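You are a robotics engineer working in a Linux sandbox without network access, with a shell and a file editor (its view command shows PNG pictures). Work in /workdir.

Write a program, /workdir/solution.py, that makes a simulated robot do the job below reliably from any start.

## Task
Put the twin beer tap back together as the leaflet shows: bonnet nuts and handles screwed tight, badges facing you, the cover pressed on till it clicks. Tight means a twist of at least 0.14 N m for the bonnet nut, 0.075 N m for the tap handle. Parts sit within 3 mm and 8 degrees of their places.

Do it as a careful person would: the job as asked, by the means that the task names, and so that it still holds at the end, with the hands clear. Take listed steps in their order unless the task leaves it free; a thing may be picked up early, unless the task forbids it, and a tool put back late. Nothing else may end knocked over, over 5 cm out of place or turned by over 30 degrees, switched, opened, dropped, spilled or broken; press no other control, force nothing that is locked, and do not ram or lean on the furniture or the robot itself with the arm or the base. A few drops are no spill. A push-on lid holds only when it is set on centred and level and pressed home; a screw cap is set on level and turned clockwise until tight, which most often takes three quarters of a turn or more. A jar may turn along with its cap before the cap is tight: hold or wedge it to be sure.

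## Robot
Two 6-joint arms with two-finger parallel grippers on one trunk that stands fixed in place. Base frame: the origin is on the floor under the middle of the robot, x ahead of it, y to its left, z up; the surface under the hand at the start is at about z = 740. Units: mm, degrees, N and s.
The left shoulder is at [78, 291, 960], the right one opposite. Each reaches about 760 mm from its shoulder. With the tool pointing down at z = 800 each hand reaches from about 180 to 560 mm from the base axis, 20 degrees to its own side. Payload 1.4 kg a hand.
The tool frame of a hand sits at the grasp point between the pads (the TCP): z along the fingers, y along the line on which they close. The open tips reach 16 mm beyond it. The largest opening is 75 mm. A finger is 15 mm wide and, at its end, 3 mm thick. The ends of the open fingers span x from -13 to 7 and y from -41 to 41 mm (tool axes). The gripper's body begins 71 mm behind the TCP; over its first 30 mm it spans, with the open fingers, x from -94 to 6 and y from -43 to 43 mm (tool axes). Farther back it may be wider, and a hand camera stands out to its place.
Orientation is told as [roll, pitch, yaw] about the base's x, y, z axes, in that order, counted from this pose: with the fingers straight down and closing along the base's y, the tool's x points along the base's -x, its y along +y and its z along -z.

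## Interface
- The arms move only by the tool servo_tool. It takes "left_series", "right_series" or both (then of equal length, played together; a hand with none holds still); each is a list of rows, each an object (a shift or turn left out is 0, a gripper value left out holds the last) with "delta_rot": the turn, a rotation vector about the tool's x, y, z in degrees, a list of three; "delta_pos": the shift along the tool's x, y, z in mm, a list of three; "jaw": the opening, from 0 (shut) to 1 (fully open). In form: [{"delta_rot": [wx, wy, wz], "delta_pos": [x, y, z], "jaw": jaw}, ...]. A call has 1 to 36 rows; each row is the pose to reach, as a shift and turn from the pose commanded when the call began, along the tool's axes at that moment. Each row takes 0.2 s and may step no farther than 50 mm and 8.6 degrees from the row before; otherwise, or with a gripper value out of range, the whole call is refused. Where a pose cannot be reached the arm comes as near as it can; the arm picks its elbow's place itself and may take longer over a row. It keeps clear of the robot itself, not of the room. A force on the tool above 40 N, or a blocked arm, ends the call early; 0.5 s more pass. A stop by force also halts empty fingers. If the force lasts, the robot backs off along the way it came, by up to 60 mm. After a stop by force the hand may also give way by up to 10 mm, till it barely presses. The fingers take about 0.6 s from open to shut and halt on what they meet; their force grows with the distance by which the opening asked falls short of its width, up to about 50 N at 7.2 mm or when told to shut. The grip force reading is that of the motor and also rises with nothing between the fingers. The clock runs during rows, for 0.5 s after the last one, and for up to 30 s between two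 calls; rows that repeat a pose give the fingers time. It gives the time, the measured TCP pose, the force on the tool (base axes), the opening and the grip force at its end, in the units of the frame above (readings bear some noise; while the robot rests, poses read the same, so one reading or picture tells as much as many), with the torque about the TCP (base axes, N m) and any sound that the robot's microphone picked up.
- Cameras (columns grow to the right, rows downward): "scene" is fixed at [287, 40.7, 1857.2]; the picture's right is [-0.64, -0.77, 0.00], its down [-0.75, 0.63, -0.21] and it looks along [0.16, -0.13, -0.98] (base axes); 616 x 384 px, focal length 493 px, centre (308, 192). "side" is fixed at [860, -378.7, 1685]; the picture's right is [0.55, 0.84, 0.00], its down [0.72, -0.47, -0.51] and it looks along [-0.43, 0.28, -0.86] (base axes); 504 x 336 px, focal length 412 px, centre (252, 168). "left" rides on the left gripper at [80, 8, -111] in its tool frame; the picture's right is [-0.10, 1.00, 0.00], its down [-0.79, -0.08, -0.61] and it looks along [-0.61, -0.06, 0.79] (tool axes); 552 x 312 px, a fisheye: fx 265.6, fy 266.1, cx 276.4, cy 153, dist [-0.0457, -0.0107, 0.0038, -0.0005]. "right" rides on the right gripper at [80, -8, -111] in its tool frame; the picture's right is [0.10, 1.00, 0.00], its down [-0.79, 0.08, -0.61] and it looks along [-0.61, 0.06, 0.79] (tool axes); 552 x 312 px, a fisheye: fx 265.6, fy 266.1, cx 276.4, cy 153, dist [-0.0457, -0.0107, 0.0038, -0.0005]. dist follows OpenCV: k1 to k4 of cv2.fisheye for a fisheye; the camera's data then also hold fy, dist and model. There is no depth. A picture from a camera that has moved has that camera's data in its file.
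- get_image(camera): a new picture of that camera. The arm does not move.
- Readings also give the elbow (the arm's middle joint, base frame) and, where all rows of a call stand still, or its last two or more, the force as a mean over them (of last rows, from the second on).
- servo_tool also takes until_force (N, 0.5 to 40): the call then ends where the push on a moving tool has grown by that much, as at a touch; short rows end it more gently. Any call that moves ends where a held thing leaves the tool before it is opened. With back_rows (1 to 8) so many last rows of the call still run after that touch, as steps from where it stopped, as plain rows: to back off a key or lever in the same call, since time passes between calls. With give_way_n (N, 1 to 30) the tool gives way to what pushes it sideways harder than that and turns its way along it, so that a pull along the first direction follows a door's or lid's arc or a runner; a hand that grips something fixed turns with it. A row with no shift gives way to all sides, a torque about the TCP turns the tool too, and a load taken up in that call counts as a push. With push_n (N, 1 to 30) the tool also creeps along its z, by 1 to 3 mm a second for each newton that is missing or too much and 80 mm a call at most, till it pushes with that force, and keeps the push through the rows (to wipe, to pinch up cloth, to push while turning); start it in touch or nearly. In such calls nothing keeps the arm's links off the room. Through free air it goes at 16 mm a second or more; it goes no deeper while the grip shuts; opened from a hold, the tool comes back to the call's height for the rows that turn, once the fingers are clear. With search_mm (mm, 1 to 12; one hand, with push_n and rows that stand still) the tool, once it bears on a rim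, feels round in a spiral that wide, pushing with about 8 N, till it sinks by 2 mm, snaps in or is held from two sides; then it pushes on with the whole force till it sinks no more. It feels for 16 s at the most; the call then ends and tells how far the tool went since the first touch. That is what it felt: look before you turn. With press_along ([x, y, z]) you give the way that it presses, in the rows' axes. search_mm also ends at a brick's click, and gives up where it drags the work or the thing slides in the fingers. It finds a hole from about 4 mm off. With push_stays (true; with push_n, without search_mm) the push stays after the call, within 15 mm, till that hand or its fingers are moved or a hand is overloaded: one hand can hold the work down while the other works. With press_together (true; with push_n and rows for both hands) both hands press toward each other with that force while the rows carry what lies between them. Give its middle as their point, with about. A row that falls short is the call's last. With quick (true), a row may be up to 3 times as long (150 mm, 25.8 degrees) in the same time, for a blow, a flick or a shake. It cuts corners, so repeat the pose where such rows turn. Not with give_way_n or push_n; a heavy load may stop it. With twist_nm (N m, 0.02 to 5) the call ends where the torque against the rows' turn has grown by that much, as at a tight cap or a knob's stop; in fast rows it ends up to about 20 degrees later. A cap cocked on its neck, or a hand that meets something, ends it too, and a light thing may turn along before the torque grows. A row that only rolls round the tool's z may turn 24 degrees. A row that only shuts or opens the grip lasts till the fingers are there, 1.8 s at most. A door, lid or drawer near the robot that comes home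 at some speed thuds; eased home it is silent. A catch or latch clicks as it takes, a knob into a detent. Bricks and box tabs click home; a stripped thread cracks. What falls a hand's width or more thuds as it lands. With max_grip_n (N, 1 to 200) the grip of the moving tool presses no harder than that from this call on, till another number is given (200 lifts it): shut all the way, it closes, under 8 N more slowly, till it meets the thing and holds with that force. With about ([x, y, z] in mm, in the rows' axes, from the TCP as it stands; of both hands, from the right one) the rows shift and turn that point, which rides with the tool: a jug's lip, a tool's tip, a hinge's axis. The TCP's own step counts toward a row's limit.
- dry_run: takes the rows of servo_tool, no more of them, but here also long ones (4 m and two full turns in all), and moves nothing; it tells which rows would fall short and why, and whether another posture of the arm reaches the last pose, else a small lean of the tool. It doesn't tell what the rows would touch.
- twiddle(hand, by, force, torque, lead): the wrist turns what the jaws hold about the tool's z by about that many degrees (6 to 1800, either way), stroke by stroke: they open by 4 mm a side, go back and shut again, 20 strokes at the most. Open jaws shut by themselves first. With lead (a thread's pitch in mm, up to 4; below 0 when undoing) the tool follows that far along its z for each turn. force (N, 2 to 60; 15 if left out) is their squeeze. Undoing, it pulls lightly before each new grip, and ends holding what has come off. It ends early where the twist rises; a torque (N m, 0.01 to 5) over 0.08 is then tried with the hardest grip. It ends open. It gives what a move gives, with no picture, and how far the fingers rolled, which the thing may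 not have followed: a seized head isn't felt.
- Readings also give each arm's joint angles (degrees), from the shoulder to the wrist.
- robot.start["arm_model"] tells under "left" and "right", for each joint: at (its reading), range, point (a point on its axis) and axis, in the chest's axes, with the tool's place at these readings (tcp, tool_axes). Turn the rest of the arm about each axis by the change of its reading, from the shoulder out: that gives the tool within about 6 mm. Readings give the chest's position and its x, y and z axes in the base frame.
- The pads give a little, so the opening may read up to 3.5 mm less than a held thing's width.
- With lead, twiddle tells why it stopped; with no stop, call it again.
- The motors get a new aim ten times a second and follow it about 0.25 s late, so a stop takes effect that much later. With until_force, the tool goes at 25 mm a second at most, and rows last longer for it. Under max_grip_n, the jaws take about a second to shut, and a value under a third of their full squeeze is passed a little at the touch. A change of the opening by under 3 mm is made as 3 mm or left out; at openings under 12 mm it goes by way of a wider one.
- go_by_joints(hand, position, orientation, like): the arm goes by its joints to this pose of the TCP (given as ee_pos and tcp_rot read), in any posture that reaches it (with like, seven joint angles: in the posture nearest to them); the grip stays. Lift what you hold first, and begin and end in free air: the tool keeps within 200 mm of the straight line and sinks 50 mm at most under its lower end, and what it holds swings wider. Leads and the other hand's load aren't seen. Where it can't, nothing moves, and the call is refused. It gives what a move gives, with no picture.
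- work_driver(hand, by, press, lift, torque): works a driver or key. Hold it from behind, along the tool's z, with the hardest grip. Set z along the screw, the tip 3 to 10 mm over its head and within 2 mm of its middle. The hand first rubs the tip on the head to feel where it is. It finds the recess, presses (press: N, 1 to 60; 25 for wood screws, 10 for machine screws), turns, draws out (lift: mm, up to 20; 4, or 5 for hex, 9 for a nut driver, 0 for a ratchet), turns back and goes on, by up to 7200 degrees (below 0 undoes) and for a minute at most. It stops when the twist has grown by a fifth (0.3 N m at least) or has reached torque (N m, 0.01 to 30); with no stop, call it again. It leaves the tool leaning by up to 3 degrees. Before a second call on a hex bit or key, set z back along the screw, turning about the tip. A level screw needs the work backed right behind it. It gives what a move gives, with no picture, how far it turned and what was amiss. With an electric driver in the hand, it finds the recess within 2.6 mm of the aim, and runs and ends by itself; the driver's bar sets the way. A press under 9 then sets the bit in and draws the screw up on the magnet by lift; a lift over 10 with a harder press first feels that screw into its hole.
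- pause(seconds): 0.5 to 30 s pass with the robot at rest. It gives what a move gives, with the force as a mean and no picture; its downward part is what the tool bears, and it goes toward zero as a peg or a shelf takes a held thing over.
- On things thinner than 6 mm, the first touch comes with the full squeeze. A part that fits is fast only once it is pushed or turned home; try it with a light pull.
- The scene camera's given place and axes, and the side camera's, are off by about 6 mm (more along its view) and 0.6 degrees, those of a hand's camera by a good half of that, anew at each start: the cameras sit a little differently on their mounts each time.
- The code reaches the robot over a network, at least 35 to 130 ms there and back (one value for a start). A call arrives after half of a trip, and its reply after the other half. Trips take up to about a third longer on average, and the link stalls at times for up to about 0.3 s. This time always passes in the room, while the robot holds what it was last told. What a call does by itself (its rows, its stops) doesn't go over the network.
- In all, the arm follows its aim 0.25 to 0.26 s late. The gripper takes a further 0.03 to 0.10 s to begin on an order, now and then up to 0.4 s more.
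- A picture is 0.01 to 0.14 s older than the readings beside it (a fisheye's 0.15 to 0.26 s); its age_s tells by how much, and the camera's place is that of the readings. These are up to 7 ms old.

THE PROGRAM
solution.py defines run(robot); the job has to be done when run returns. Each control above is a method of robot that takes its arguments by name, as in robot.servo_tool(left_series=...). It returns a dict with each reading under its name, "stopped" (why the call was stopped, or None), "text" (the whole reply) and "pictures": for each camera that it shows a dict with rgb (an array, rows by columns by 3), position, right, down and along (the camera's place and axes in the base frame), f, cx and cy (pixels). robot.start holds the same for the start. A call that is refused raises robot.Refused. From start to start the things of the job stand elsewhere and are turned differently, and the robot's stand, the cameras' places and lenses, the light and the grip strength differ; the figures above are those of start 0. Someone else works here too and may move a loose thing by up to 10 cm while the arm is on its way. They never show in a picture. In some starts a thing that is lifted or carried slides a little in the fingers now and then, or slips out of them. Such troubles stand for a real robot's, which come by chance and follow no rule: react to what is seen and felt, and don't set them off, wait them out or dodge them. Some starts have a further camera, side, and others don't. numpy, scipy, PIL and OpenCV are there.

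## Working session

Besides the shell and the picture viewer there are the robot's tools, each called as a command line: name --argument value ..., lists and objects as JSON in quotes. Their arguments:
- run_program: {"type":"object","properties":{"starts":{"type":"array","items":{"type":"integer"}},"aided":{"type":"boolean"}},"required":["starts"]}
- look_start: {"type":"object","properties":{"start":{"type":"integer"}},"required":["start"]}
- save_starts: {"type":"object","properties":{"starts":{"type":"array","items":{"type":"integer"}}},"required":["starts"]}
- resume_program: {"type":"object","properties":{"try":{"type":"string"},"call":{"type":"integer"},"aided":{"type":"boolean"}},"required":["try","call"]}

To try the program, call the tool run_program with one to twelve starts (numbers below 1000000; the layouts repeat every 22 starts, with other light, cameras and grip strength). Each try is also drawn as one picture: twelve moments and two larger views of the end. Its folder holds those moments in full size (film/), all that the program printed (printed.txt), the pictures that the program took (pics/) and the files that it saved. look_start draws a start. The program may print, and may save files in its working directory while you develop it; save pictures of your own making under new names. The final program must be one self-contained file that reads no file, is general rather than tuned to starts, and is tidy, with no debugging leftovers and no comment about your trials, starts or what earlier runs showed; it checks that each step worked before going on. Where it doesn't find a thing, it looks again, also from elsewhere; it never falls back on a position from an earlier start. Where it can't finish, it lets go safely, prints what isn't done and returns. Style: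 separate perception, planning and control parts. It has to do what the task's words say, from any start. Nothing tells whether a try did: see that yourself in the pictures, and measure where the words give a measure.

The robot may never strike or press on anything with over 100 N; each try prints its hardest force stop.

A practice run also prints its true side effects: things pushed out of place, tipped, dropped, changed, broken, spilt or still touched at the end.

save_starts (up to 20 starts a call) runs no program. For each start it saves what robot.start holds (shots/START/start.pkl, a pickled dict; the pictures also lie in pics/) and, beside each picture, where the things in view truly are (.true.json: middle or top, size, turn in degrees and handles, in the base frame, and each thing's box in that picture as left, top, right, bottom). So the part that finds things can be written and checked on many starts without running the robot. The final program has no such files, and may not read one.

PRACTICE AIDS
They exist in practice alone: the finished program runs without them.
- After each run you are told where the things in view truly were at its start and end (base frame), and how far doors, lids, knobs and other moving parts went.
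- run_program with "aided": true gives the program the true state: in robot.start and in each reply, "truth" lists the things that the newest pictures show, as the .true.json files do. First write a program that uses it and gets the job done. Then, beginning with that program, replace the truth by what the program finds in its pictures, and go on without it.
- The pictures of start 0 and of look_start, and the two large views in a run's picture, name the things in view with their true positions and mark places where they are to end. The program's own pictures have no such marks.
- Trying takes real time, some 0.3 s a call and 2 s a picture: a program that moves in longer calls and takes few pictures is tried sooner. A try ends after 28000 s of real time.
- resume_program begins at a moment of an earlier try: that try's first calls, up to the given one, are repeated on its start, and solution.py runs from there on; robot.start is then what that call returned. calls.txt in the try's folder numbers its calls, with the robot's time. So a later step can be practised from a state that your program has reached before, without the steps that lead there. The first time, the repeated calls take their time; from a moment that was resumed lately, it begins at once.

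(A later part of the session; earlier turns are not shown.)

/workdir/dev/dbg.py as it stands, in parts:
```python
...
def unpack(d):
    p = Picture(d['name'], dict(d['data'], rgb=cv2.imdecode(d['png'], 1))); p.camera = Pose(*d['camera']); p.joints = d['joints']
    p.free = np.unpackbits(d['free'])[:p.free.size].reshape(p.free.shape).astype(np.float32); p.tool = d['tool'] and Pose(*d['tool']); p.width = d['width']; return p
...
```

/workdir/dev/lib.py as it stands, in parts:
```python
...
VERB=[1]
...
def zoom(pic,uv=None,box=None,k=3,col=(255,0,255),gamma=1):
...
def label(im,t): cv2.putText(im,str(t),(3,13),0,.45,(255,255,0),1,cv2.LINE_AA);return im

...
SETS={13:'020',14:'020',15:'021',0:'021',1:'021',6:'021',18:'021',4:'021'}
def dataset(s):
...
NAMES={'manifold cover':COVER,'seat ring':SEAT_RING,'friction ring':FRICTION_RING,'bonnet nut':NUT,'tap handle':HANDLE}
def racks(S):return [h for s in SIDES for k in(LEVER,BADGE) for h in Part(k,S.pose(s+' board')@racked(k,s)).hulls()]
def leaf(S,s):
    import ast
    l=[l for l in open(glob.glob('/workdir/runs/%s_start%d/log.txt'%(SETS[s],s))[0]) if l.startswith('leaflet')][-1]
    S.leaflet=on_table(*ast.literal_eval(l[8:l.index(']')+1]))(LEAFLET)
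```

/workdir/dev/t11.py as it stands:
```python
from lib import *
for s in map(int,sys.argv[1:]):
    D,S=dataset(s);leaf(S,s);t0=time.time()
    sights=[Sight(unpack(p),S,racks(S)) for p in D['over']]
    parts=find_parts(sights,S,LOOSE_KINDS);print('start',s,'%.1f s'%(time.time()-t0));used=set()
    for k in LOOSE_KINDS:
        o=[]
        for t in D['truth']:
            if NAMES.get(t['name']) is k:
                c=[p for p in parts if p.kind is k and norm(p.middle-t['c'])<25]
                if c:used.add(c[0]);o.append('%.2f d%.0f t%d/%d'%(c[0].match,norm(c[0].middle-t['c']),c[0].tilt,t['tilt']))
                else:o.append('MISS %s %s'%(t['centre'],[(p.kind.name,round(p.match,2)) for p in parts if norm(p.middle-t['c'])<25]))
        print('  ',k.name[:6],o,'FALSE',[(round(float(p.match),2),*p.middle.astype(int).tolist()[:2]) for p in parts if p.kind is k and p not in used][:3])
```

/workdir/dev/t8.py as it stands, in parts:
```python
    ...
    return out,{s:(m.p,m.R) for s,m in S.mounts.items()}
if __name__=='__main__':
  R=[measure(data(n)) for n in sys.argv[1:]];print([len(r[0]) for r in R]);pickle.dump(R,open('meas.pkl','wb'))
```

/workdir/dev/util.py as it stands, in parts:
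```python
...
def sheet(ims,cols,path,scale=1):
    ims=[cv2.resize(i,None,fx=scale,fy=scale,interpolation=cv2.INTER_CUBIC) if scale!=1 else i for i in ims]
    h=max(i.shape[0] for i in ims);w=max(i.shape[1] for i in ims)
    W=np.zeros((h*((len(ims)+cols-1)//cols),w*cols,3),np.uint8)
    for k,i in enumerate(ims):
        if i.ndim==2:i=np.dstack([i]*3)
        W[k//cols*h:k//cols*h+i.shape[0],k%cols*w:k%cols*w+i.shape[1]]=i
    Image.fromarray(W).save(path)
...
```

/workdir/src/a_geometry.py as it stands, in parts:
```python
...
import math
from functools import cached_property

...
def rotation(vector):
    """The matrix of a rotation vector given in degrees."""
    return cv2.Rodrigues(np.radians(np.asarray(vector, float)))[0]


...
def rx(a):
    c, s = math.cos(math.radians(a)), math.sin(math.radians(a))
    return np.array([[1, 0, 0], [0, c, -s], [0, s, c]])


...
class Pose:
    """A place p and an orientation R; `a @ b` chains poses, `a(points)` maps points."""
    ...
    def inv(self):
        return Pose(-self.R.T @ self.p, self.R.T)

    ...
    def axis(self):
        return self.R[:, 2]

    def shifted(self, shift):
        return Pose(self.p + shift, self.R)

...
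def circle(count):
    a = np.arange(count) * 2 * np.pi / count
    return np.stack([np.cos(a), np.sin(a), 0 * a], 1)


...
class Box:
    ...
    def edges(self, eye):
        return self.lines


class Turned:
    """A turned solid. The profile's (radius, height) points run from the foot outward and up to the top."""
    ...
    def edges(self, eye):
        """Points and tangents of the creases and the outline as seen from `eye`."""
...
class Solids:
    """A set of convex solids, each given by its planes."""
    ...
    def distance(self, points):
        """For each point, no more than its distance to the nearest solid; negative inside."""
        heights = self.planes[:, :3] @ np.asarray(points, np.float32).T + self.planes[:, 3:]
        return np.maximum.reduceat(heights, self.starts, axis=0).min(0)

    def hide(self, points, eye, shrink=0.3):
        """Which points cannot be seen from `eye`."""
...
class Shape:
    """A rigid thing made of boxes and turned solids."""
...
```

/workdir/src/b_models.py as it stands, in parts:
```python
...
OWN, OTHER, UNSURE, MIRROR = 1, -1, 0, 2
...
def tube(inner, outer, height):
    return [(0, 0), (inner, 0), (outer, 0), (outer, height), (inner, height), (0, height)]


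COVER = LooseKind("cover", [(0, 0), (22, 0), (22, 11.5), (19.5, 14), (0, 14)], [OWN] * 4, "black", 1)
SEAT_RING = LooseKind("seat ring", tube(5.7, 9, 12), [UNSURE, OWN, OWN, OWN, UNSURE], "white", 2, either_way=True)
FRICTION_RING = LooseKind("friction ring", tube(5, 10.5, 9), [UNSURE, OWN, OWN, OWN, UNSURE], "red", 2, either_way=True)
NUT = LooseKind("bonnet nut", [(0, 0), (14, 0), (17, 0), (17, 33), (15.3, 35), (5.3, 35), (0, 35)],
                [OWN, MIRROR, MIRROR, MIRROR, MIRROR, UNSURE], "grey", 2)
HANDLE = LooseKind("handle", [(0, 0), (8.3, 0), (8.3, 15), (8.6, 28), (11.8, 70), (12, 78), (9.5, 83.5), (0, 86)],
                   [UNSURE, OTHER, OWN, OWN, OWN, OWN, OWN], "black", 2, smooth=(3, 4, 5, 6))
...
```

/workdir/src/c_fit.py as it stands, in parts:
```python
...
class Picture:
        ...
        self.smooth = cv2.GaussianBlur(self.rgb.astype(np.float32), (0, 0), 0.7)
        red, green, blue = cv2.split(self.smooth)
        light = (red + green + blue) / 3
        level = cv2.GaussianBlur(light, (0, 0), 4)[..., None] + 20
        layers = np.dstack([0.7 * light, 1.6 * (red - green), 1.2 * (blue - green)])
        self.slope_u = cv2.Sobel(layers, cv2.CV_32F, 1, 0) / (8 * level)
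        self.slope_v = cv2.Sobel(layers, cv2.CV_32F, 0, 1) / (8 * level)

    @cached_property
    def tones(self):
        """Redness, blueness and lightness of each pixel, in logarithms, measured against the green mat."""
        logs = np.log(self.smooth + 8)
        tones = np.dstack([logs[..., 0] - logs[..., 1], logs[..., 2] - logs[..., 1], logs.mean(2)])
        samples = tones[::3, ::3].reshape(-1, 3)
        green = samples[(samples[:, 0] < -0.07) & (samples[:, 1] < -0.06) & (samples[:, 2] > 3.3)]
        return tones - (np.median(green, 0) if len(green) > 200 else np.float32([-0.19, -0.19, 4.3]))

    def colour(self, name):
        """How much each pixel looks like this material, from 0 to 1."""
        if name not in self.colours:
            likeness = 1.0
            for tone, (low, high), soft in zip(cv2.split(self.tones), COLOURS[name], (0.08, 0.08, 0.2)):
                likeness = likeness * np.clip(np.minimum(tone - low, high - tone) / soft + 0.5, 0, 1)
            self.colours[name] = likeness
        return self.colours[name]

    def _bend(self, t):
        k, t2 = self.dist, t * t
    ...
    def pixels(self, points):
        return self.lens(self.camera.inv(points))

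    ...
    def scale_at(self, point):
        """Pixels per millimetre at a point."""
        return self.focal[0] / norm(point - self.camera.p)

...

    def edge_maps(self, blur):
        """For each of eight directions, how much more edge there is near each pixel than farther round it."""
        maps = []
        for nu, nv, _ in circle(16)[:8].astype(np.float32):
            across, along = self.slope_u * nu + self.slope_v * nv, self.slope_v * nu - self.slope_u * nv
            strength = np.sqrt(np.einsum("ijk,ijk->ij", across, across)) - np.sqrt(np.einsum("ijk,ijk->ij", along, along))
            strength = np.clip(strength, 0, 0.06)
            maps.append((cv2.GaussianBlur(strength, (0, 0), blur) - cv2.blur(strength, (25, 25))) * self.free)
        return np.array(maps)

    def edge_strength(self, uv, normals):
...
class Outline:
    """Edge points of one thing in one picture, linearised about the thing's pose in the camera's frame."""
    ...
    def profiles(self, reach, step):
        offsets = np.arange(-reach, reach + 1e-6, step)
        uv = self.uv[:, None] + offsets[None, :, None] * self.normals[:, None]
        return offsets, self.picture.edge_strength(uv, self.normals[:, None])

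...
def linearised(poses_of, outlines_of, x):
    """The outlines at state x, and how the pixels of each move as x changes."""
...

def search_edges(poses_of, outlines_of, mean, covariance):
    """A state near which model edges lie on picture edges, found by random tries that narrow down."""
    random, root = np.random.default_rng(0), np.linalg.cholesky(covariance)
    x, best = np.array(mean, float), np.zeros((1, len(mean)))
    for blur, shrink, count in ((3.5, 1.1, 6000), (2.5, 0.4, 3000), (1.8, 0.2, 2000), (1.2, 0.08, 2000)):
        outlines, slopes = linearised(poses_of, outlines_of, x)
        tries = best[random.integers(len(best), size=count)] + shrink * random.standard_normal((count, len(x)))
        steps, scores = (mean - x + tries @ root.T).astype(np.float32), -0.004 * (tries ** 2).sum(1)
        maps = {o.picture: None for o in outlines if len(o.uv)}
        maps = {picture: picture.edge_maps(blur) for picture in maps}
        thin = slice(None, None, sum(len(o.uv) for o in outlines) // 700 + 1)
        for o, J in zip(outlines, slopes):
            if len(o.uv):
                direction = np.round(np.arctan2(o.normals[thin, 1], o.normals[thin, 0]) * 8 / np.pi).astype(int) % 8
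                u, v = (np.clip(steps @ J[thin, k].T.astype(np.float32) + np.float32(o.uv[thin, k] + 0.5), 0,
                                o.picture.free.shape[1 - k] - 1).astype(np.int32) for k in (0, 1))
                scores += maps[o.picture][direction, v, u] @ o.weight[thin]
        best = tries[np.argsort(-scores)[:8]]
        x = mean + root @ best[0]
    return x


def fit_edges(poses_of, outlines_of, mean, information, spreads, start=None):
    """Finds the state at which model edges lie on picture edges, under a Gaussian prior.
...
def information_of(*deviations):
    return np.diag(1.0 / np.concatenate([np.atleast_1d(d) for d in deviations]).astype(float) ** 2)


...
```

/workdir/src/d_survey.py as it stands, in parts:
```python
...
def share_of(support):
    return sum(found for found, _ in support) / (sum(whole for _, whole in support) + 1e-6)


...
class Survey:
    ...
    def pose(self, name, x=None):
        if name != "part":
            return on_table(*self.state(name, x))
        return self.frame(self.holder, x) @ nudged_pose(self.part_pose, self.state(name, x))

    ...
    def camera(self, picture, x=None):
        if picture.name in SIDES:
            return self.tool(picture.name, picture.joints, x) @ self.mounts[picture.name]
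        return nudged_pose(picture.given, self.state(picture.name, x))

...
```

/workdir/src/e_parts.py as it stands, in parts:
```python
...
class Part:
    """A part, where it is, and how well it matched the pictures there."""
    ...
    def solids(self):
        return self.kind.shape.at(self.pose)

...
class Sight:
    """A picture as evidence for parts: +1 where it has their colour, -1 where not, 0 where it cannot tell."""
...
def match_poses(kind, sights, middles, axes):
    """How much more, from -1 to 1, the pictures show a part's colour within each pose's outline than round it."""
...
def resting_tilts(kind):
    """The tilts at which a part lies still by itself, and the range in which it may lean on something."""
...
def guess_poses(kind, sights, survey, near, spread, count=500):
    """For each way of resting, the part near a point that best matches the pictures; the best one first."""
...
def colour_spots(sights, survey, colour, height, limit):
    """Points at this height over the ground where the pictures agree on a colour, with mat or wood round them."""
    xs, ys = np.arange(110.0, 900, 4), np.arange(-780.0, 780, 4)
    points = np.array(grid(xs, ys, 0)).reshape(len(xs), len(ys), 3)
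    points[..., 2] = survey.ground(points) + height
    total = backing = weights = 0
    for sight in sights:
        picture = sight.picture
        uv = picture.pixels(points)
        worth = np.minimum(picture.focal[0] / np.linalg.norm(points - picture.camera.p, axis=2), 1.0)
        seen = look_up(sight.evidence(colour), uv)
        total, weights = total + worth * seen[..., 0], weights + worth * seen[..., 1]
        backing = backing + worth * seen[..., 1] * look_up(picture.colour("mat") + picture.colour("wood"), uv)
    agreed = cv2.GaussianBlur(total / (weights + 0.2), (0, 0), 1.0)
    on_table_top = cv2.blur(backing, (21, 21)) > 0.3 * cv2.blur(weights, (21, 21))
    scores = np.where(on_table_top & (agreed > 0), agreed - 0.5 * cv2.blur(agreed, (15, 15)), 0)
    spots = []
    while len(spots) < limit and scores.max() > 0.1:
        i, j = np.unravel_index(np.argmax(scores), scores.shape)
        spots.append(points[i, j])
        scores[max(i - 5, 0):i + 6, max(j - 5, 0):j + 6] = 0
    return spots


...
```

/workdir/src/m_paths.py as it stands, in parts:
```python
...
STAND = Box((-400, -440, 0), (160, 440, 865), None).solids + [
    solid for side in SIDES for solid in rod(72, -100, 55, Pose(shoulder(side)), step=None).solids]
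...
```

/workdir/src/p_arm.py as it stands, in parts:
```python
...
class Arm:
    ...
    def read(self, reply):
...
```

```bash
cd /workdir && cat dev/util.py; ls -t v | head -20; ls runs/021_start0 runs/021_start0/pics | head -80; cat runs/021_start0/printed.txt | head; cat shots/0/pics/*scene.true.json | head -c 2500
```

```text
import json,glob,pickle,os
exec(open('/workdir/dev/kin.py').read()); exec(open('/workdir/dev/cam.py').read())
from PIL import Image
def load(path):
    p=json.load(open(path.replace('.png','.json'))); p['rgb']=np.array(Image.open(path).convert('RGB')); return p
def start(s): return pickle.load(open(f'/workdir/shots/{s}/start.pkl','rb'))
def truth(s):
    T={}
    for f in glob.glob(f'/workdir/shots/{s}/pics/*.true.json'):
        for t in json.load(open(f))['things']: T[(t['name'],tuple(t['centre']))]=t
    return list(T.values())
def sheet(ims,cols,path,scale=1):
    ims=[cv2.resize(i,None,fx=scale,fy=scale,interpolation=cv2.INTER_CUBIC) if scale!=1 else i for i in ims]
    h=max(i.shape[0] for i in ims);w=max(i.shape[1] for i in ims)
    W=np.zeros((h*((len(ims)+cols-1)//cols),w*cols,3),np.uint8)
    for k,i in enumerate(ims):
        if i.ndim==2:i=np.dstack([i]*3)
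        W[k//cols*h:k//cols*h+i.shape[0],k%cols*w:k%cols*w+i.shape[1]]=i
    Image.fromarray(W).save(path)
def tri(pics,uvs):
    A=np.zeros((3,3));b=np.zeros(3)
    for p,uv in zip(pics,uvs):
        d=rays(p,uv);M=np.eye(3)-np.outer(d,d);A+=M;b+=M@np.array(p['position'])
    return np.linalg.solve(A,b)
a.png
b.png
m18.png
m12.png
m6.png
m0.png
runs/021_start0:
calls.txt
d.pkl
film
film.png
log.txt
pics
printed.txt
solution.py

runs/021_start0/pics:
000_left.json
000_left.png
000_right.json
000_right.png
000_scene.json
000_scene.png
000_side.json
000_side.png
003_scene.json
003_scene.png
004_side.json
004_side.png
005_left.json
005_left.png
006_right.json
006_right.png
008_left.json
008_left.png
010_left.json
010_left.png
013_left.json
013_left.png
015_left.json
015_left.png
018_left.json
018_left.png
020_left.json
020_left.png
022_left.json
022_left.png
025_left.json
025_left.png
029_right.json
029_right.png
031_right.json
031_right.png
033_right.json
033_right.png
036_right.json
036_right.png
038_right.json
038_right.png
040_right.json
040_right.png
043_right.json
043_right.png
045_right.json
045_right.png
047_right.json
047_right.png
050_scene.json
050_scene.png
052_left.json
052_left.png
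055_left.json
055_left.png
057_left.json
057_left.png
060_left.json
060_left.png
062_left.json
062_left.png
065_left.json
065_left.png
067_left.json
067_left.png
071_right.json
071_right.png
074_right.json
{"time_s": 0.0, "things": [{"name": "seat ring", "centre": [669.0, 201.0, 746.0], "size": [18.0, 18.0, 12.0], "yaw": -77.0, "tilt": 0, "foot_top_z": [740.0, 752.0], "box": [139, 201, 149, 210]}, {"name": "ball lever", "centre": [547.0, 189.0, 788.0], "size": [18.0, 18.0, 72.0], "yaw": -85.0, "tilt": 0, "foot_top_z": [752.0, 824.0], "box": [169, 238, 181, 246]}, {"name": "friction ring", "centre": [512.0, -75.0, 744.0], "size": [21.0, 21.0, 9.0], "yaw": -126.0, "tilt": 0, "foot_top_z": [740.0, 749.0], "box": [277, 176, 287, 186]}, {"name": "beer badge", "centre": [553.0, 114.0, 783.0], "size": [50.0, 8.0, 67.0], "yaw": -85.0, "tilt": 0, "foot_top_z": [750.0, 817.0], "box": [191, 208, 211, 226]}, {"name": "seat ring", "centre": [540.0, -192.0, 749.0], "size": [18.0, 18.0, 12.0], "yaw": 3.0, "tilt": 90, "foot_top_z": [738.0, 760.0], "box": [309, 136, 318, 145]}, {"name": "ball lever", "centre": [542.0, -339.0, 788.0], "size": [18.0, 18.0, 72.0], "yaw": -89.0, "tilt": 0, "foot_top_z": [752.0, 824.0], "box": [358, 87, 366, 99]}, {"name": "friction ring", "centre": [329.0, -373.0, 744.0], "size": [21.0, 21.0, 9.0], "yaw": -37.0, "tilt": 0, "foot_top_z": [740.0, 749.0], "box": [427, 155, 437, 165]}, {"name": "water badge", "centre": [540.0, -264.0, 783.0], "size": [50.0, 8.0, 67.0], "yaw": -89.0, "tilt": 0, "foot_top_z": [750.0, 817.0], "box": [329, 106, 347, 123]}, {"name": "bonnet nut", "centre": [431.0, -10.0, 757.0], "size": [34.0, 34.0, 35.0], "yaw": -172.0, "tilt": 0, "foot_top_z": [740.0, 775.0], "box": [274, 217, 290, 234]}, {"name": "tap handle", "centre": [456.0, 322.0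, 755.0], "size": [24.0, 24.0, 86.0], "yaw": 47.0, "tilt": 97, "foot_top_z": [736.0, 775.0], "box": [141, 297, 169, 334]}, {"name": "bonnet nut", "centre": [366.0, -233.0, 757.0], "size": [34.0, 34.0, 35.0], "yaw": 152.0, "tilt": 0, "foot_top_z": [740.0, 775.0], "box": [368, 176, 385, 193]}, {"name": "tap handle", "centre": [508.0, -372.0, 761.0], "size": [24.0, 24.0, 86.0], "yaw": 179.0, "tilt": 87, "foot_top_z": [746.0, 775.0], "box": [367, 86, 396, 118]}, {"name": "manifold cover", "centre": [438.0, -75.0, 747.0], "size": [44.0, 44.0, 14.0], "yaw": -50.0, "tilt": 0, "foot_top_z": [740.0, 754.0], "box": [293, 196, 313, 216]}, {"name": "parts board", "centre": [507.0, 186.0, 759.0], "size": [230.0, 150.0, 38.0], "yaw": -85.0, "tilt": 0, "foot_top_z": [740.0, 778.0], "box": [131, 197, 253, 301]}, {"name": "parts board", "centre": [502.0, -340.0, 759.0], "size": [230.0, 150.0, 38.0], "yaw":
```

View /workdir/start0/pics/000_side.png

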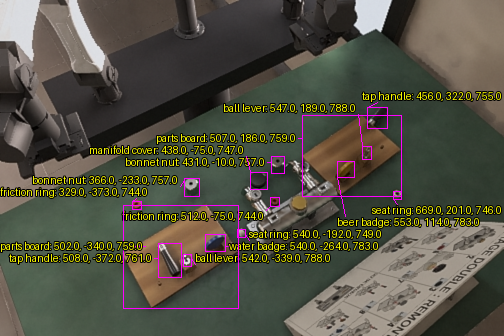

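```bash
cd /workdir && python - <<'E'
import re
p='src/b_models.py';s=open(p).read()
s=s.replace('[OWN] * 4, "black", 1)','[OWN] * 4, "grey", 1)')
open(p,'w').write(s)
p='src/e_parts.py';s=open(p).read()
s=s.replace('''    total = backing = weights = 0
''','''    total = backing = weights = 0
''')
s=s.replace('''    on_table_top = cv2.blur(backing, (21, 21)) > 0.3 * cv2.blur(weights, (21, 21))
''','''    on_table_top = cv2.blur(backing, (21, 21)) > 0.3 * cv2.blur(weights, (21, 21))
    on_table_top &= Solids(survey.solids() + STAND).distance(points.reshape(-1, 3)).reshape(agreed.shape) > 0
''')
open(p,'w').write(s)
E
cd dev; (python t11.py 0 1 4 6 > /tmp/a & python t11.py 13 14 15 18 > /tmp/b; wait; cat /tmp/a /tmp/b)
```

```text
start 0 6.4 s
   cover ["MISS [438.0, -75.0, 747.0] [('handle', np.float64(0.72)), ('handle', np.float64(0.63))]"] FALSE []
   seat r ['0.85 d3 t0/0', '0.86 d1 t90/90'] FALSE [(0.43, 524, -163), (0.39, 525, -100), (0.36, 583, -161)]
   fricti ['0.78 d2 t0/0', '0.69 d5 t17/0'] FALSE []
   bonnet ['0.78 d1 t0/0', '0.92 d2 t0/0'] FALSE [(0.55, 172, -419), (0.54, 881, 216), (0.42, 179, -356)]
   handle ['0.77 d5 t103/97', '0.70 d2 t87/87'] FALSE [(0.72, 416, -92), (0.65, 598, -53), (0.65, 596, -90)]
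start 1 5.9 s
   cover ['0.70 d8 t21/0'] FALSE []
   seat r ['0.54 d1 t0/0', '0.94 d1 t0/0'] FALSE [(0.41, 484, -35), (0.33, 544, -113), (0.33, 484, -102)]
   fricti ['0.52 d3 t0/0', '0.68 d1 t47/48'] FALSE []
   bonnet ['0.90 d1 t0/0', '0.73 d2 t0/0'] FALSE [(0.57, 893, 114), (0.55, 892, 89), (0.53, 890, 247)]
   handle ['0.76 d1 t87/87', '0.77 d7 t87/87'] FALSE [(0.54, 570, -4)]
start 4 5.5 s
   cover ['0.79 d9 t20/0'] FALSE [(0.81, 501, 546)]
   seat r ['0.86 d1 t0/0', '0.85 d3 t0/0'] FALSE [(0.66, 367, 412), (0.61, 426, 489), (0.47, 508, 309)]
   fricti ['0.69 d2 t0/0', '0.80 d6 t26/0'] FALSE []
   bonnet ['0.91 d1 t0/0', '0.82 d4 t0/0'] FALSE [(0.65, 126, 454), (0.51, 786, 273)]
   handle ['0.81 d17 t87/88', '0.68 d2 t87/87'] FALSE [(0.69, 106, 439), (0.52, 149, 423)]
start 6 5.5 s
   cover ['0.50 d7 t20/0'] FALSE []
   seat r ['0.78 d4 t0/0', '0.89 d0 t0/0'] FALSE [(0.43, 583, -160), (0.38, 628, -163), (0.37, 579, -9)]
   fricti ['0.68 d2 t0/0', '0.70 d2 t0/0'] FALSE []
   bonnet ['0.92 d2 t0/0', '0.83 d2 t90/90'] FALSE [(0.43, 206, -96), (0.41, 205, 15), (0.4, 208, -66)]
   handle ['0.76 d2 t87/87', '0.77 d2 t87/87'] FALSE [(0.68, 634, -97), (0.43, 181, 302), (0.39, 181, -69)]
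start 13 6.2 s
   cover ['0.68 d8 t18/0'] FALSE []
   seat r ['0.68 d5 t41/0', '0.72 d4 t90/0'] FALSE [(0.42, 530, -71), (0.39, 168, 386), (0.38, 533, -257)]
   fricti ['0.58 d4 t10/0', '0.82 d1 t0/0'] FALSE []
   bonnet ['0.86 d2 t90/90', '0.84 d2 t0/0'] FALSE [(0.61, 168, 253), (0.49, 429, -776), (0.44, 171, -255)]
   handle ['0.66 d3 t72/77', '0.57 d2 t87/87'] FALSE [(0.6, 585, -198), (0.59, 136, -7)]
start 14 5.8 s
   cover ['0.66 d8 t18/0'] FALSE []
   seat r ['0.73 d6 t44/40', '0.76 d3 t0/0'] FALSE [(0.49, 477, -263), (0.46, 527, -264), (0.44, 481, -74)]
   fricti ['0.74 d7 t23/0', '0.70 d6 t28/0'] FALSE []
   bonnet ['0.80 d2 t90/90', '0.90 d3 t0/0'] FALSE [(0.35, 131, -565), (0.33, 121, -594)]
   handle ['0.67 d3 t87/87', '0.79 d2 t87/86'] FALSE [(0.6, 168, 515), (0.49, 140, -91), (0.42, 547, -141)]
start 15 5.9 s
   cover ['0.72 d1 t0/0'] FALSE [(0.4, 562, 160)]
   seat r ['0.77 d3 t90/180', '0.73 d2 t0/0'] FALSE [(0.45, 167, -479), (0.36, 160, 575), (0.34, 581, -41)]
   fricti ['0.78 d4 t20/0', '0.91 d2 t0/0'] FALSE []
   bonnet ['0.88 d3 t0/0', '0.91 d2 t0/0'] FALSE [(0.66, 514, 118), (0.55, 168, 495), (0.54, 593, -171)]
   handle ['0.83 d1 t87/87', '0.75 d3 t87/87'] FALSE [(0.49, 614, 59), (0.39, 149, -264)]
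start 18 5.8 s
   cover ['0.68 d1 t0/0'] FALSE []
   seat r ['0.89 d1 t0/0', '0.87 d1 t0/0'] FALSE [(0.57, 434, 349), (0.37, 483, -75)]
   fricti ['0.77 d1 t90/90', '0.52 d9 t90/0'] FALSE []
   bonnet ['0.93 d1 t0/0', '0.93 d2 t0/0'] FALSE [(0.62, 815, -539), (0.61, 462, -248), (0.58, 558, -162)]
   handle ['0.72 d16 t87/87', '0.83 d2 t87/87'] FALSE [(0.53, 141, 64), (0.48, 105, -442)]
```

```bash
cd /workdir && cat >> src/e_parts.py <<'E'


def fit_part(part, sights, survey):
    """The part moved so that its edges lie on those in the pictures, with a match that also counts the edges."""
    kind, pictures, blockers = part.kind, [sight.picture for sight in sights], Solids(survey.solids())
    middle, lift = Pose(part.middle, part.pose.R), Pose((0, 0, -kind.height / 2))
    still = min(abs(part.tilt - tilt) for tilt in resting_tilts(kind)[0]) < 0.1

    def pose_at(x):
        return middle.shifted(x[:3]) @ Pose(R=rotation([x[3], x[4], 0])) @ lift

    def poses_of(x):
        return [(picture.camera @ Pose(R=rotation([*x[5 + 2 * k:7 + 2 * k], 0]))).inv @ pose_at(x)
                for k, picture in enumerate(pictures)]

    def outlines_of(x, poses):
        found = []
        for picture, seen in zip(pictures, poses):
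            points, tangents = kind.shape.edges(seen, np.zeros(3))
            keep = ~blockers.hide(pose_at(x)(points), picture.camera.p, 1.0)
            found.append(Outline(picture, points[keep], tangents[keep], seen))
        return found

    turns = [12, 12] if not still else [1, 1] if part.tilt < 1 else [1.5, 12]
    prior = information_of([4, 4, 1.5 if still else 3], turns, [0.3, 0.3] * len(pictures))
    problem = poses_of, outlines_of, np.zeros(len(prior))
    x, _, support = fit_edges(*problem, prior, (2.5, 2, 1.4, 1, 0.8), search_edges(*problem, np.linalg.inv(prior), 0.2))
    fitted = Part(kind, pose_at(x))
    colour = match_poses(kind, sights, fitted.middle[None], fitted.pose.axis[None])[0]
    fitted.match = (colour + share_of(support)) / 2 - (0.0 if still else 0.03)
    fitted.detail = (round(float(colour), 2), round(share_of(support), 2))  # DBG
    return fitted
E
python - <<'E'
p='/workdir/src/c_fit.py';s=open(p).read()
s=s.replace('def search_edges(poses_of, outlines_of, mean, covariance):','def search_edges(poses_of, outlines_of, mean, covariance, effort=1.0):')
s=s.replace('''        outlines, slopes = linearised(poses_of, outlines_of, x)
        tries = best[''','''        outlines, slopes = linearised(poses_of, outlines_of, x)
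        count = round(count * effort)
        tries = best[''')
s=s.replace('''        maps = {o.picture: None for o in outlines if len(o.uv)}
        maps = {picture: picture.edge_maps(blur) for picture in maps}
''','')
s=s.replace('maps[o.picture][direction, v, u]','o.picture.edge_maps(blur)[direction, v, u]')
s=s.replace('''        maps = []
        for nu, nv, _ in circle(16)[:8].astype(np.float32):
            across, along = self.slope_u * nu + self.slope_v * nv, self.slope_v * nu - self.slope_u * nv
            strength = np.sqrt(np.einsum("ijk,ijk->ij", across, across)) - np.sqrt(np.einsum("ijk,ijk->ij", along, along))
            strength = np.clip(strength, 0, 0.06)
            maps.append((cv2.GaussianBlur(strength, (0, 0), blur) - cv2.blur(strength, (25, 25))) * self.free)
        return np.array(maps)
''','''        return np.array([(cv2.GaussianBlur(strength, (0, 0), blur) - cv2.blur(strength, (25, 25))) * self.free
                         for strength in self.directed_edges])
''')
s=s.replace('''    def edge_maps(self, blur):
''','''    @cached_property
    def directed_edges(self):
        strengths = []
        for nu, nv, _ in circle(16)[:8].astype(np.float32):
            across, along = self.slope_u * nu + self.slope_v * nv, self.slope_v * nu - self.slope_u * nv
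            strength = np.sqrt(np.einsum("ijk,ijk->ij", across, across)) - np.sqrt(np.einsum("ijk,ijk->ij", along, along))
            strengths.append(np.clip(strength, 0, 0.06))
        return strengths

    @lru_cache(maxsize=16)
    def edge_maps(self, blur):
''')
open(p,'w').write(s)
p='/workdir/src/a_geometry.py';s=open(p).read()
s=s.replace('import cached_property','import cached_property, lru_cache')
open(p,'w').write(s)
E
cat > dev/t13.py <<'E'
from lib import *
# close-view fit; args: kind-substring starts...
VERB[0]=0;ims=[]
def crop(p,part,k=3,r=None,dots=True):
    uv=p.pixels(part.middle);r=r or max(22,(part.kind.height/2+part.kind.radius*.7)*p.scale_at(part.middle)*1.1)
    pts,_=part.kind.shape.edges(part.pose,p.camera.p)
    return zoom(p,p.pixels(part.pose(pts))[::2] if dots else None,(uv[0]-r,uv[1]-r,uv[0]+r,uv[1]+r),1)if 0 else cv2.resize(zoom(p,p.pixels(part.pose(pts))[::2] if dots else None,(uv[0]-r,uv[1]-r,uv[0]+r,uv[1]+r),150/(2*r),gamma=.75),(150,150))
if __name__=='__main__':
  for s in map(int,sys.argv[2:]):
    D,S=dataset(s);leaf(S,s)
    for t,s0,pics in D['parts']:
        k=NAMES.get(t['name'])
        if not k or sys.argv[1] not in k.name or not pics:continue
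        t0=time.time();pics=[unpack(p) for p in pics[:2]];sights=[Sight(p,S,racks(S)) for p in pics]
        G=guess_poses(k,sights,S,t['c']+[4,-3,0],18 if k is HANDLE else 7)
        if k is NUT or k is HANDLE:G+=[Part(k,g.pose@Pose((0,0,k.height),rx(180)),g.match) for g in G if 45<g.tilt<135 and k is NUT]
        F=sorted([fit_part(g,sights,S) for g in G],key=lambda p:-p.match);f=F[0]
        print(s,k.name[:6],'true t%d'%t['tilt'],len(pics),'d',(f.middle-t['c']).round(1),[('t%.0f'%g.tilt,*g.detail) for g in F],'%.1fs'%(time.time()-t0))
        for p in pics:ims.append(label(crop(p,f),'%d t%d/%d'%(s,f.tilt,t['tilt'])))
  sheet(ims,8,'/workdir/v/%s.png'%os.environ.get('O','a'))
E
cd dev; (python t13.py cover 0 1 4 6 13 14 15 18 > /tmp/a & O=b python t13.py nut 0 1 4 6 13 14 15 18 > /tmp/b; wait; cat /tmp/a /tmp/b)
```

```text
0 cover true t0 2 d [ 1.9  1.5 -1.5] [('t0', 0.85, 0.72), ('t1', 0.84, 0.72)] 0.3s
1 cover true t0 2 d [-0.4 -1.8 -1.9] [('t0', 0.53, 0.5), ('t12', 0.49, 0.43)] 0.3s
4 cover true t0 2 d [ 1.7 -0.1 -1.7] [('t0', 0.78, 0.77), ('t1', 0.77, 0.77)] 0.3s
6 cover true t0 2 d [ 2.8  1.5 -2.7] [('t0', 0.75, 0.74), ('t0', 0.74, 0.74)] 0.3s
13 cover true t0 2 d [ 2.5  2.5 -2.6] [('t0', 0.72, 0.73), ('t1', 0.71, 0.73)] 0.3s
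14 cover true t0 1 d [ 0.7  1.9 -2.1] [('t0', 0.78, 0.69), ('t17', 0.74, 0.7)] 0.2s
15 cover true t0 2 d [ 3.  -1.4 -2.5] [('t0', 0.8, 0.75), ('t0', 0.78, 0.75)] 0.3s
18 cover true t0 2 d [ 1.4  1.  -2.5] [('t0', 0.79, 0.75), ('t0', 0.78, 0.75)] 0.3s
0 bonnet true t0 2 d [ 0.9  1.2 -0.4] [('t0', 0.94, 0.69), ('t1', 0.94, 0.69), ('t90', 0.62, 0.38), ('t92', 0.48, 0.38)] 0.4s
0 bonnet true t0 2 d [ 0.7  0.7 -0.1] [('t0', 0.93, 0.63), ('t1', 0.94, 0.63), ('t90', 0.8, 0.39), ('t91', 0.61, 0.37)] 0.5s
1 bonnet true t0 2 d [ 1.2 -0.7 -0.5] [('t1', 0.93, 0.63), ('t2', 0.93, 0.63), ('t89', 0.73, 0.28), ('t89', 0.65, 0.33)] 0.5s
1 bonnet true t0 2 d [-0.3  0.6  0.2] [('t0', 0.93, 0.66), ('t0', 0.93, 0.67), ('t89', 0.68, 0.38), ('t90', 0.48, 0.4)] 0.4s
4 bonnet true t0 2 d [ 0.7 -0.9  0.2] [('t1', 0.86, 0.73), ('t1', 0.85, 0.74), ('t92', 0.79, 0.4), ('t89', 0.52, 0.37)] 0.4s
4 bonnet true t0 2 d [0.2 1.1 0.8] [('t1', 0.91, 0.68), ('t1', 0.91, 0.68), ('t89', 0.7, 0.36), ('t92', 0.5, 0.39)] 0.4s
6 bonnet true t90 2 d [ 0.6  1.5 -0.1] [('t90', 0.79, 0.72), ('t90', 0.79, 0.73), ('t90', 0.76, 0.67), ('t90', 0.77, 0.68), ('t1', 0.42, 0.44)] 0.5s
6 bonnet true t0 2 d [-0.1  1.  -0.2] [('t0', 0.94, 0.67), ('t0', 0.94, 0.67), ('t92', 0.79, 0.41), ('t90', 0.73, 0.45)] 0.4s
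13 bonnet true t90 2 d [-0.5 -0.9  0. ] [('t90', 0.84, 0.64), ('t90', 0.84, 0.64), ('t2', 0.76, 0.42), ('t90', 0.54, 0.58), ('t90', 0.55, 0.58)] 0.5s
14 bonnet true t90 2 d [-1.5 -0.2  1.5] [('t90', 0.87, 0.62), ('t90', 0.86, 0.62), ('t89', 0.71, 0.61), ('t89', 0.71, 0.61), ('t1', 0.76, 0.44)] 0.5s
14 bonnet true t0 2 d [ 1.2  0.7 -0.8] [('t0', 0.95, 0.67), ('t0', 0.95, 0.67), ('t89', 0.8, 0.33), ('t89', 0.58, 0.35)] 0.4s
15 bonnet true t0 2 d [ 1.7 -0.7 -0.5] [('t1', 0.94, 0.68), ('t1', 0.94, 0.68), ('t89', 0.77, 0.34), ('t91', 0.61, 0.34)] 0.4s
15 bonnet true t0 2 d [ 1.1  2.1 -1.8] [('t1', 0.95, 0.66), ('t1', 0.95, 0.67), ('t89', 0.83, 0.26), ('t90', 0.56, 0.25)] 0.4s
18 bonnet true t0 2 d [-0.2  0.6  0.2] [('t0', 0.89, 0.67), ('t0', 0.89, 0.67), ('t91', 0.7, 0.36), ('t91', 0.34, 0.39)] 0.5s
18 bonnet true t0 2 d [-0.4 -0.3  0.3] [('t0', 0.92, 0.66), ('t1', 0.92, 0.67), ('t89', 0.8, 0.41), ('t91', 0.61, 0.4)] 0.4s
```

View /workdir/v/a.png

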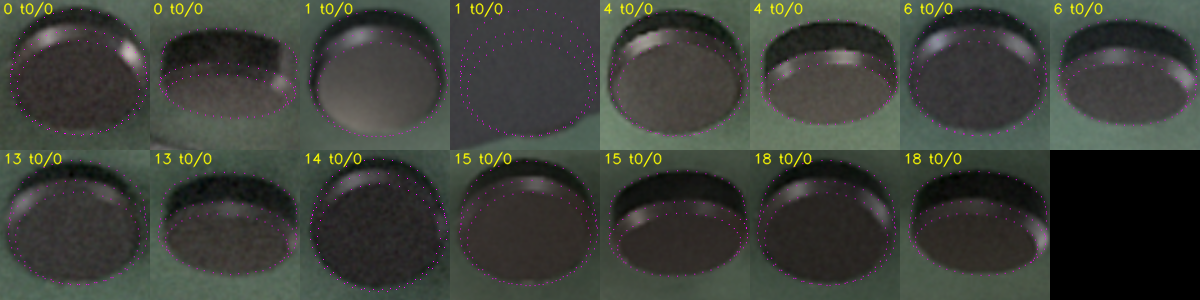

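View /workdir/v/b.png

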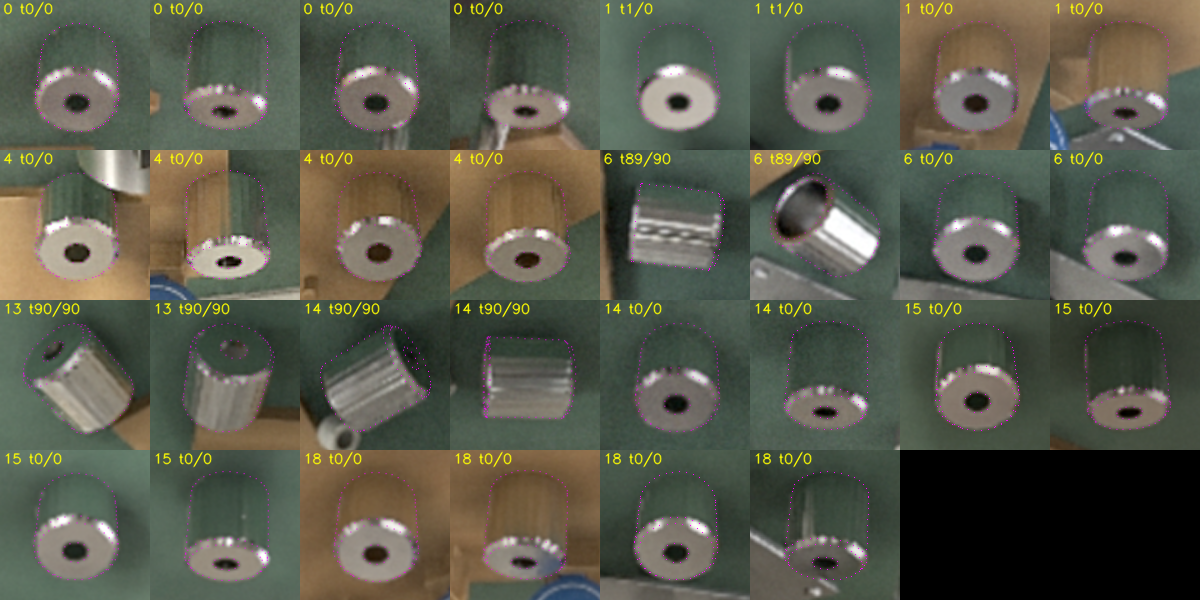

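```bash
cd /workdir/dev && (python t13.py ring 0 1 4 6 13 14 15 18 > /tmp/a & O=b python t13.py handle 0 1 4 6 13 14 15 18 > /tmp/b; wait; cat /tmp/a /tmp/b | cut -c1-150)
```

```text
0 seat r true t0 2 d [ 0.6 -1.  -0.9] [('t0', 0.82, 0.84), ('t1', 0.82, 0.84), ('t90', 0.72, 0.55)] 0.3s
0 fricti true t0 2 d [ 1.   1.6 -0.9] [('t0', 0.88, 0.78), ('t0', 0.87, 0.78), ('t89', 0.66, 0.49)] 0.4s
0 seat r true t90 2 d [ 0.9  0.4 -0.3] [('t90', 0.78, 0.72), ('t1', 0.72, 0.53), ('t47', 0.74, 0.54)] 0.3s
1 seat r true t0 2 d [ 0.7  0.4 -0.5] [('t0', 0.92, 0.83), ('t2', 0.92, 0.83), ('t90', 0.73, 0.58)] 0.3s
1 seat r true t0 2 d [-0.1  0.3 -0.5] [('t1', 0.74, 0.83), ('t2', 0.75, 0.83), ('t90', 0.56, 0.63)] 0.3s
4 seat r true t0 2 d [-0.5 -0.9 -0.7] [('t0', 0.73, 0.79), ('t1', 0.73, 0.8), ('t90', 0.72, 0.57)] 0.3s
4 fricti true t0 2 d [ 1.3  1.  -0.9] [('t0', 0.82, 0.82), ('t0', 0.82, 0.83), ('t89', 0.68, 0.4)] 0.3s
4 seat r true t0 2 d [-0.3  0.2 -0.7] [('t0', 0.91, 0.84), ('t2', 0.92, 0.84), ('t90', 0.69, 0.65)] 0.3s
6 seat r true t0 1 d [-0.1 -1.3 -0.6] [('t0', 0.83, 0.81), ('t6', 0.83, 0.8), ('t90', 0.71, 0.62)] 0.2s
6 seat r true t0 2 d [-0.5  1.  -0.5] [('t1', 0.93, 0.83), ('t2', 0.93, 0.83), ('t89', 0.74, 0.58)] 0.3s
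6 fricti true t0 2 d [ 1.1  1.6 -0.9] [('t0', 0.88, 0.83), ('t2', 0.88, 0.84), ('t91', 0.71, 0.32)] 0.3s
6 fricti true t0 2 d [ 0.9  1.6 -1.1] [('t0', 0.87, 0.83), ('t1', 0.86, 0.83), ('t90', 0.72, 0.34)] 0.3s
13 fricti true t0 2 d [ 1.1  0.5 -0.6] [('t0', 0.93, 0.83), ('t2', 0.92, 0.83), ('t90', 0.73, 0.45)] 0.3s
13 fricti true t0 2 d [ 1.4  1.5 -0.9] [('t0', 0.85, 0.78), ('t1', 0.84, 0.79), ('t90', 0.64, 0.34)] 0.3s
13 seat r true t0 2 d [ 1.5  0.4 -1. ] [('t0', 0.94, 0.82), ('t2', 0.94, 0.82), ('t91', 0.83, 0.53)] 0.3s
13 seat r true t0 2 d [ 0.1 -0.3 -0.1] [('t0', 0.78, 0.81), ('t3', 0.8, 0.81), ('t89', 0.59, 0.52)] 0.3s
14 fricti true t0 1 d [ 1.9 -0.7 -0.6] [('t0', 0.85, 0.81), ('t28', 0.92, 0.73), ('t89', 0.73, 0.49)] 0.2s
14 seat r true t40 2 d [ 1.2 -0.3  0.3] [('t39', 0.78, 0.78), ('t90', 0.55, 0.54), ('t0', 0.52, 0.47)] 0.3s
14 fricti true t0 1 d [ 1.2 -0.2 -0.2] [('t0', 0.87, 0.81), ('t24', 0.9, 0.74), ('t91', 0.78, 0.49)] 0.2s
14 seat r true t0 2 d [ 0.3  0.6 -1. ] [('t0', 0.94, 0.83), ('t1', 0.94, 0.83), ('t89', 0.82, 0.55)] 0.3s
15 seat r true t180 2 d [ 0.2 -0.7 -0.6] [('t1', 0.81, 0.84), ('t3', 0.83, 0.85), ('t90', 0.64, 0.58)] 0.3s
15 seat r true t0 2 d [ 2.1  0.9 -1.9] [('t0', 0.93, 0.84), ('t1', 0.91, 0.84), ('t89', 0.73, 0.63)] 0.3s
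15 fricti true t0 2 d [ 0.1  0.3 -0.1] [('t0', 0.92, 0.82), ('t1', 0.92, 0.82), ('t90', 0.85, 0.51)] 0.3s
18 fricti true t90 2 d [ 0.1 -0.8 -0.1] [('t90', 0.89, 0.64), ('t85', 0.9, 0.62), ('t1', 0.65, 0.5)] 0.3s
18 seat r true t0 2 d [ 0.8 -0.7 -1. ] [('t1', 0.94, 0.81), ('t5', 0.94, 0.82), ('t89', 0.72, 0.65)] 0.3s
18 seat r true t0 1 d [-0.5  0.4 -0.3] [('t1', 0.9, 0.8), ('t30', 0.91, 0.71), ('t90', 0.71, 0.64)] 0.2s
0 handle true t97 2 d [0.2 0.4 0. ] [('t98', 0.83, 0.73), ('t88', 0.7, 0.4)] 0.3s
0 handle true t87 2 d [ 1.1  1.6 -1.5] [('t87', 0.81, 0.68), ('t86', 0.81, 0.68)] 0.3s
1 handle true t87 2 d [ 1.  -0.3 -1.4] [('t87', 0.72, 0.73), ('t88', 0.72, 0.73)] 0.3s
1 handle true t87 2 d [-0.1 -0.3  0.5] [('t88', 0.84, 0.72), ('t88', 0.84, 0.72)] 0.3s
4 handle true t87 2 d [-0.2 -0.4 -1. ] [('t88', 0.74, 0.74), ('t89', 0.73, 0.74)] 0.3s
6 handle true t87 2 d [ 2.3 -0.4 -0.1] [('t87', 0.75, 0.73), ('t87', 0.75, 0.73)] 0.3s
13 handle true t87 2 d [ 1.8  1.5 -1.8] [('t88', 0.77, 0.74), ('t88', 0.76, 0.74)] 0.3s
14 handle true t86 2 d [ 1.1  1.7 -0.8] [('t86', 0.83, 0.64), ('t86', 0.83, 0.64)] 0.3s
14 handle true t87 2 d [ 1.1 -0.4 -1.5] [('t87', 0.67, 0.64), ('t96', 0.65, 0.6)] 0.3s
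15 handle true t87 2 d [-1.3  0.3  1.4] [('t88', 0.79, 0.78), ('t87', 0.79, 0.78)] 0.3s
15 handle true t87 2 d [ 1.8  2.2 -1.9] [('t88', 0.75, 0.79), ('t88', 0.74, 0.79)] 0.3s
18 handle true t87 2 d [ 1.2  0.2 -0.9] [('t88', 0.86, 0.75), ('t88', 0.86, 0.75)] 0.3s
```

```bash
cd /workdir/dev && cat > t14.py <<'E'
from lib import *
VERB[0]=0
FAM={'cover':(COVER,lambda p:[(0,0),(p[0],0),(p[0],p[1]),(p[2],p[3]),(0,p[3])],[22,11.5,19.5,14]),
'nut':(NUT,lambda p:[(0,0),(p[4],0),(p[0],0),(p[0],p[1]),(p[2],35),(p[3],35),(0,35)],[17,33,15.3,5.3,14]),
'seat':(SEAT_RING,lambda p:tube(*p),[5.7,9,12]),'fric':(FRICTION_RING,lambda p:tube(*p),[5,10.5,9]),
'handle':(HANDLE,lambda p:[(0,0),(p[0],0),(p[0],p[1]),(p[2],28),(p[3],70),(p[4],78),(p[5],83.5),(0,86)],[8.3,15,8.6,11.8,12,9.5])}
def score(shape,k,items):
    tot=[];ds=[]
    for part,pics in items:
        middle,lift=Pose(part.middle,part.pose.R),Pose((0,0,-k.height/2))
        pose_at=lambda x:middle.shifted(x[:3])@Pose(R=rotation([x[3],x[4],0]))@lift
        po=lambda x:[(p.camera@Pose(R=rotation([*x[5+2*i:7+2*i],0]))).inv@pose_at(x) for i,p in enumerate(pics)]
        ou=lambda x,poses:[Outline(p,*shape.edges(s,np.zeros(3)),s) for p,s in zip(pics,poses)]
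        pr=information_of([3,3,3],[2,2],[.3,.3]*len(pics));x,_,sup=fit_edges(po,ou,np.zeros(len(pr)),pr,(1.2,.8,.6))
        O=ou(x,po(x));e=np.concatenate([o.profiles(0,1)[1][:,0] for o in O]);w=np.concatenate([o.weight for o in O])
        tot.append(np.sqrt(e)@w/w.sum());ds.append(x[:3]+part.middle-part.true)
    return np.mean(tot),np.mean(ds,0)
for name in sys.argv[1:]:
    k,f,p=FAM[name];items=[]
    for s in SETS:
        D,S=dataset(s);leaf(S,s)
        for t,s0,pics in D['parts']:
            if NAMES.get(t['name']) is k and len(pics)>1 and len(items)<10 and not(s==1 and k is COVER):
                pics=[unpack(p) for p in pics[:3]];sights=[Sight(p,S,racks(S)) for p in pics]
                g=max([fit_part(g,sights,S) for g in guess_poses(k,sights,S,t['c'],18 if k is HANDLE else 7)],key=lambda p:p.match);g.true=t['c'];items.append((g,pics))
    sh=lambda p:Shape(Turned(f(p),step=1.5,smooth=(3,4,5,6) if k is HANDLE else ()))
    p=np.array(p,float);best=score(sh(p),k,items);print(name,p,best)
    for st in(.8,.4,.2):
        for i in range(len(p)):
            for d in(st,-st):
                moved=False
                while True:
                    q=p.copy();q[i]+=d;r=score(sh(q),k,items)
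                    if r[0]<=best[0]:break
                    p,best,moved=q,r,True
                if moved:break
    print(name,p,best,flush=True)
E
(python t14.py cover seat fric > /tmp/a 2>&1 & python t14.py nut handle > /tmp/b 2>&1; wait; cat /tmp/a /tmp/b)
```

```text
cover [22.  11.5 19.5 14. ] (np.float64(0.3007201847896312), array([ 2.82,  1.13, -3.56]))
cover [22.8 10.7 19.3 14.2] (np.float64(0.3089778236457495), array([ 5.64,  1.87, -6.14]))
seat [ 5.7  9.  12. ] (np.float64(0.3638791622547405), array([ 1.8 ,  0.31, -1.65]))
seat [ 5.1  9.  11.4] (np.float64(0.37025976304631814), array([ 0.58,  0.07, -0.04]))
fric [ 5.  10.5  9. ] (np.float64(0.5060203595275924), array([ 2.98,  1.43, -3.05]))
fric [ 4.  10.3  7.6] (np.float64(0.5167137975394409), array([-0.12,  0.56,  1.15]))
nut [17.  33.  15.3  5.3 14. ] (np.float64(0.2629353118585044), array([ 0.68,  0.47, -0.56]))
nut [17.6 32.6 15.1  4.9 13.4] (np.float64(0.2685832218505555), array([ 2.34,  0.69, -2.2 ]))
handle [ 8.3 15.   8.6 11.8 12.   9.5] (np.float64(0.2882774856039518), array([ 1.05,  0.67, -1.01]))
handle [ 6.1 14.   7.  10.8 11.2 10.5] (np.float64(0.3126280779447525), array([-0.03,  0.66,  0.64]))
```

```bash
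cd /workdir/dev && cat > t15.py <<'E'
from lib import *
VERB[0]=0;ims=[]
for s,k,n in((18,HANDLE,0),(15,HANDLE,0),(1,HANDLE,1),(4,COVER,0),(13,FRICTION_RING,0),(18,FRICTION_RING,0)):
    D,S=dataset(s);leaf(S,s)
    t,s0,pics=[a for a in D['parts'] if NAMES.get(a[0]['name']) is k and len(a[2])>1][n]
    pics=[unpack(p) for p in pics];sights=[Sight(p,S,racks(S)) for p in pics]
    g=max([fit_part(g,sights,S) for g in guess_poses(k,sights,S,t['c'],18 if k is HANDLE else 7)],key=lambda p:p.match)
    for p in pics[-2:]:
        uv=p.pixels(g.middle);r=(k.height/2+k.radius*.8)*p.scale_at(g.middle)*(1.2 if k is not HANDLE else 1.05)
        ims.append(zoom(p,p.pixels(g.pose(k.shape.edges(g.pose,p.camera.p)[0]))[::2],(uv[0]-r,uv[1]-r,uv[0]+r,uv[1]+r),330/(2*r),gamma=.6)[:320,:320])
        if k is HANDLE:
            pts=p.pixels(g.pose(k.shape.edges(g.pose,p.camera.p)[0]))[::2];k_=330/(2*r)
            for a in (pts-[int(uv[0]-r),int(uv[1]-r)])*k_+(k_-1)/2:cv2.circle(ims[-1],tuple(a.round().astype(int)),1,(255,0,255),-1)
sheet(ims,4,'/workdir/v/a.png')
E
python t15.py
```

```text
(no output)
```

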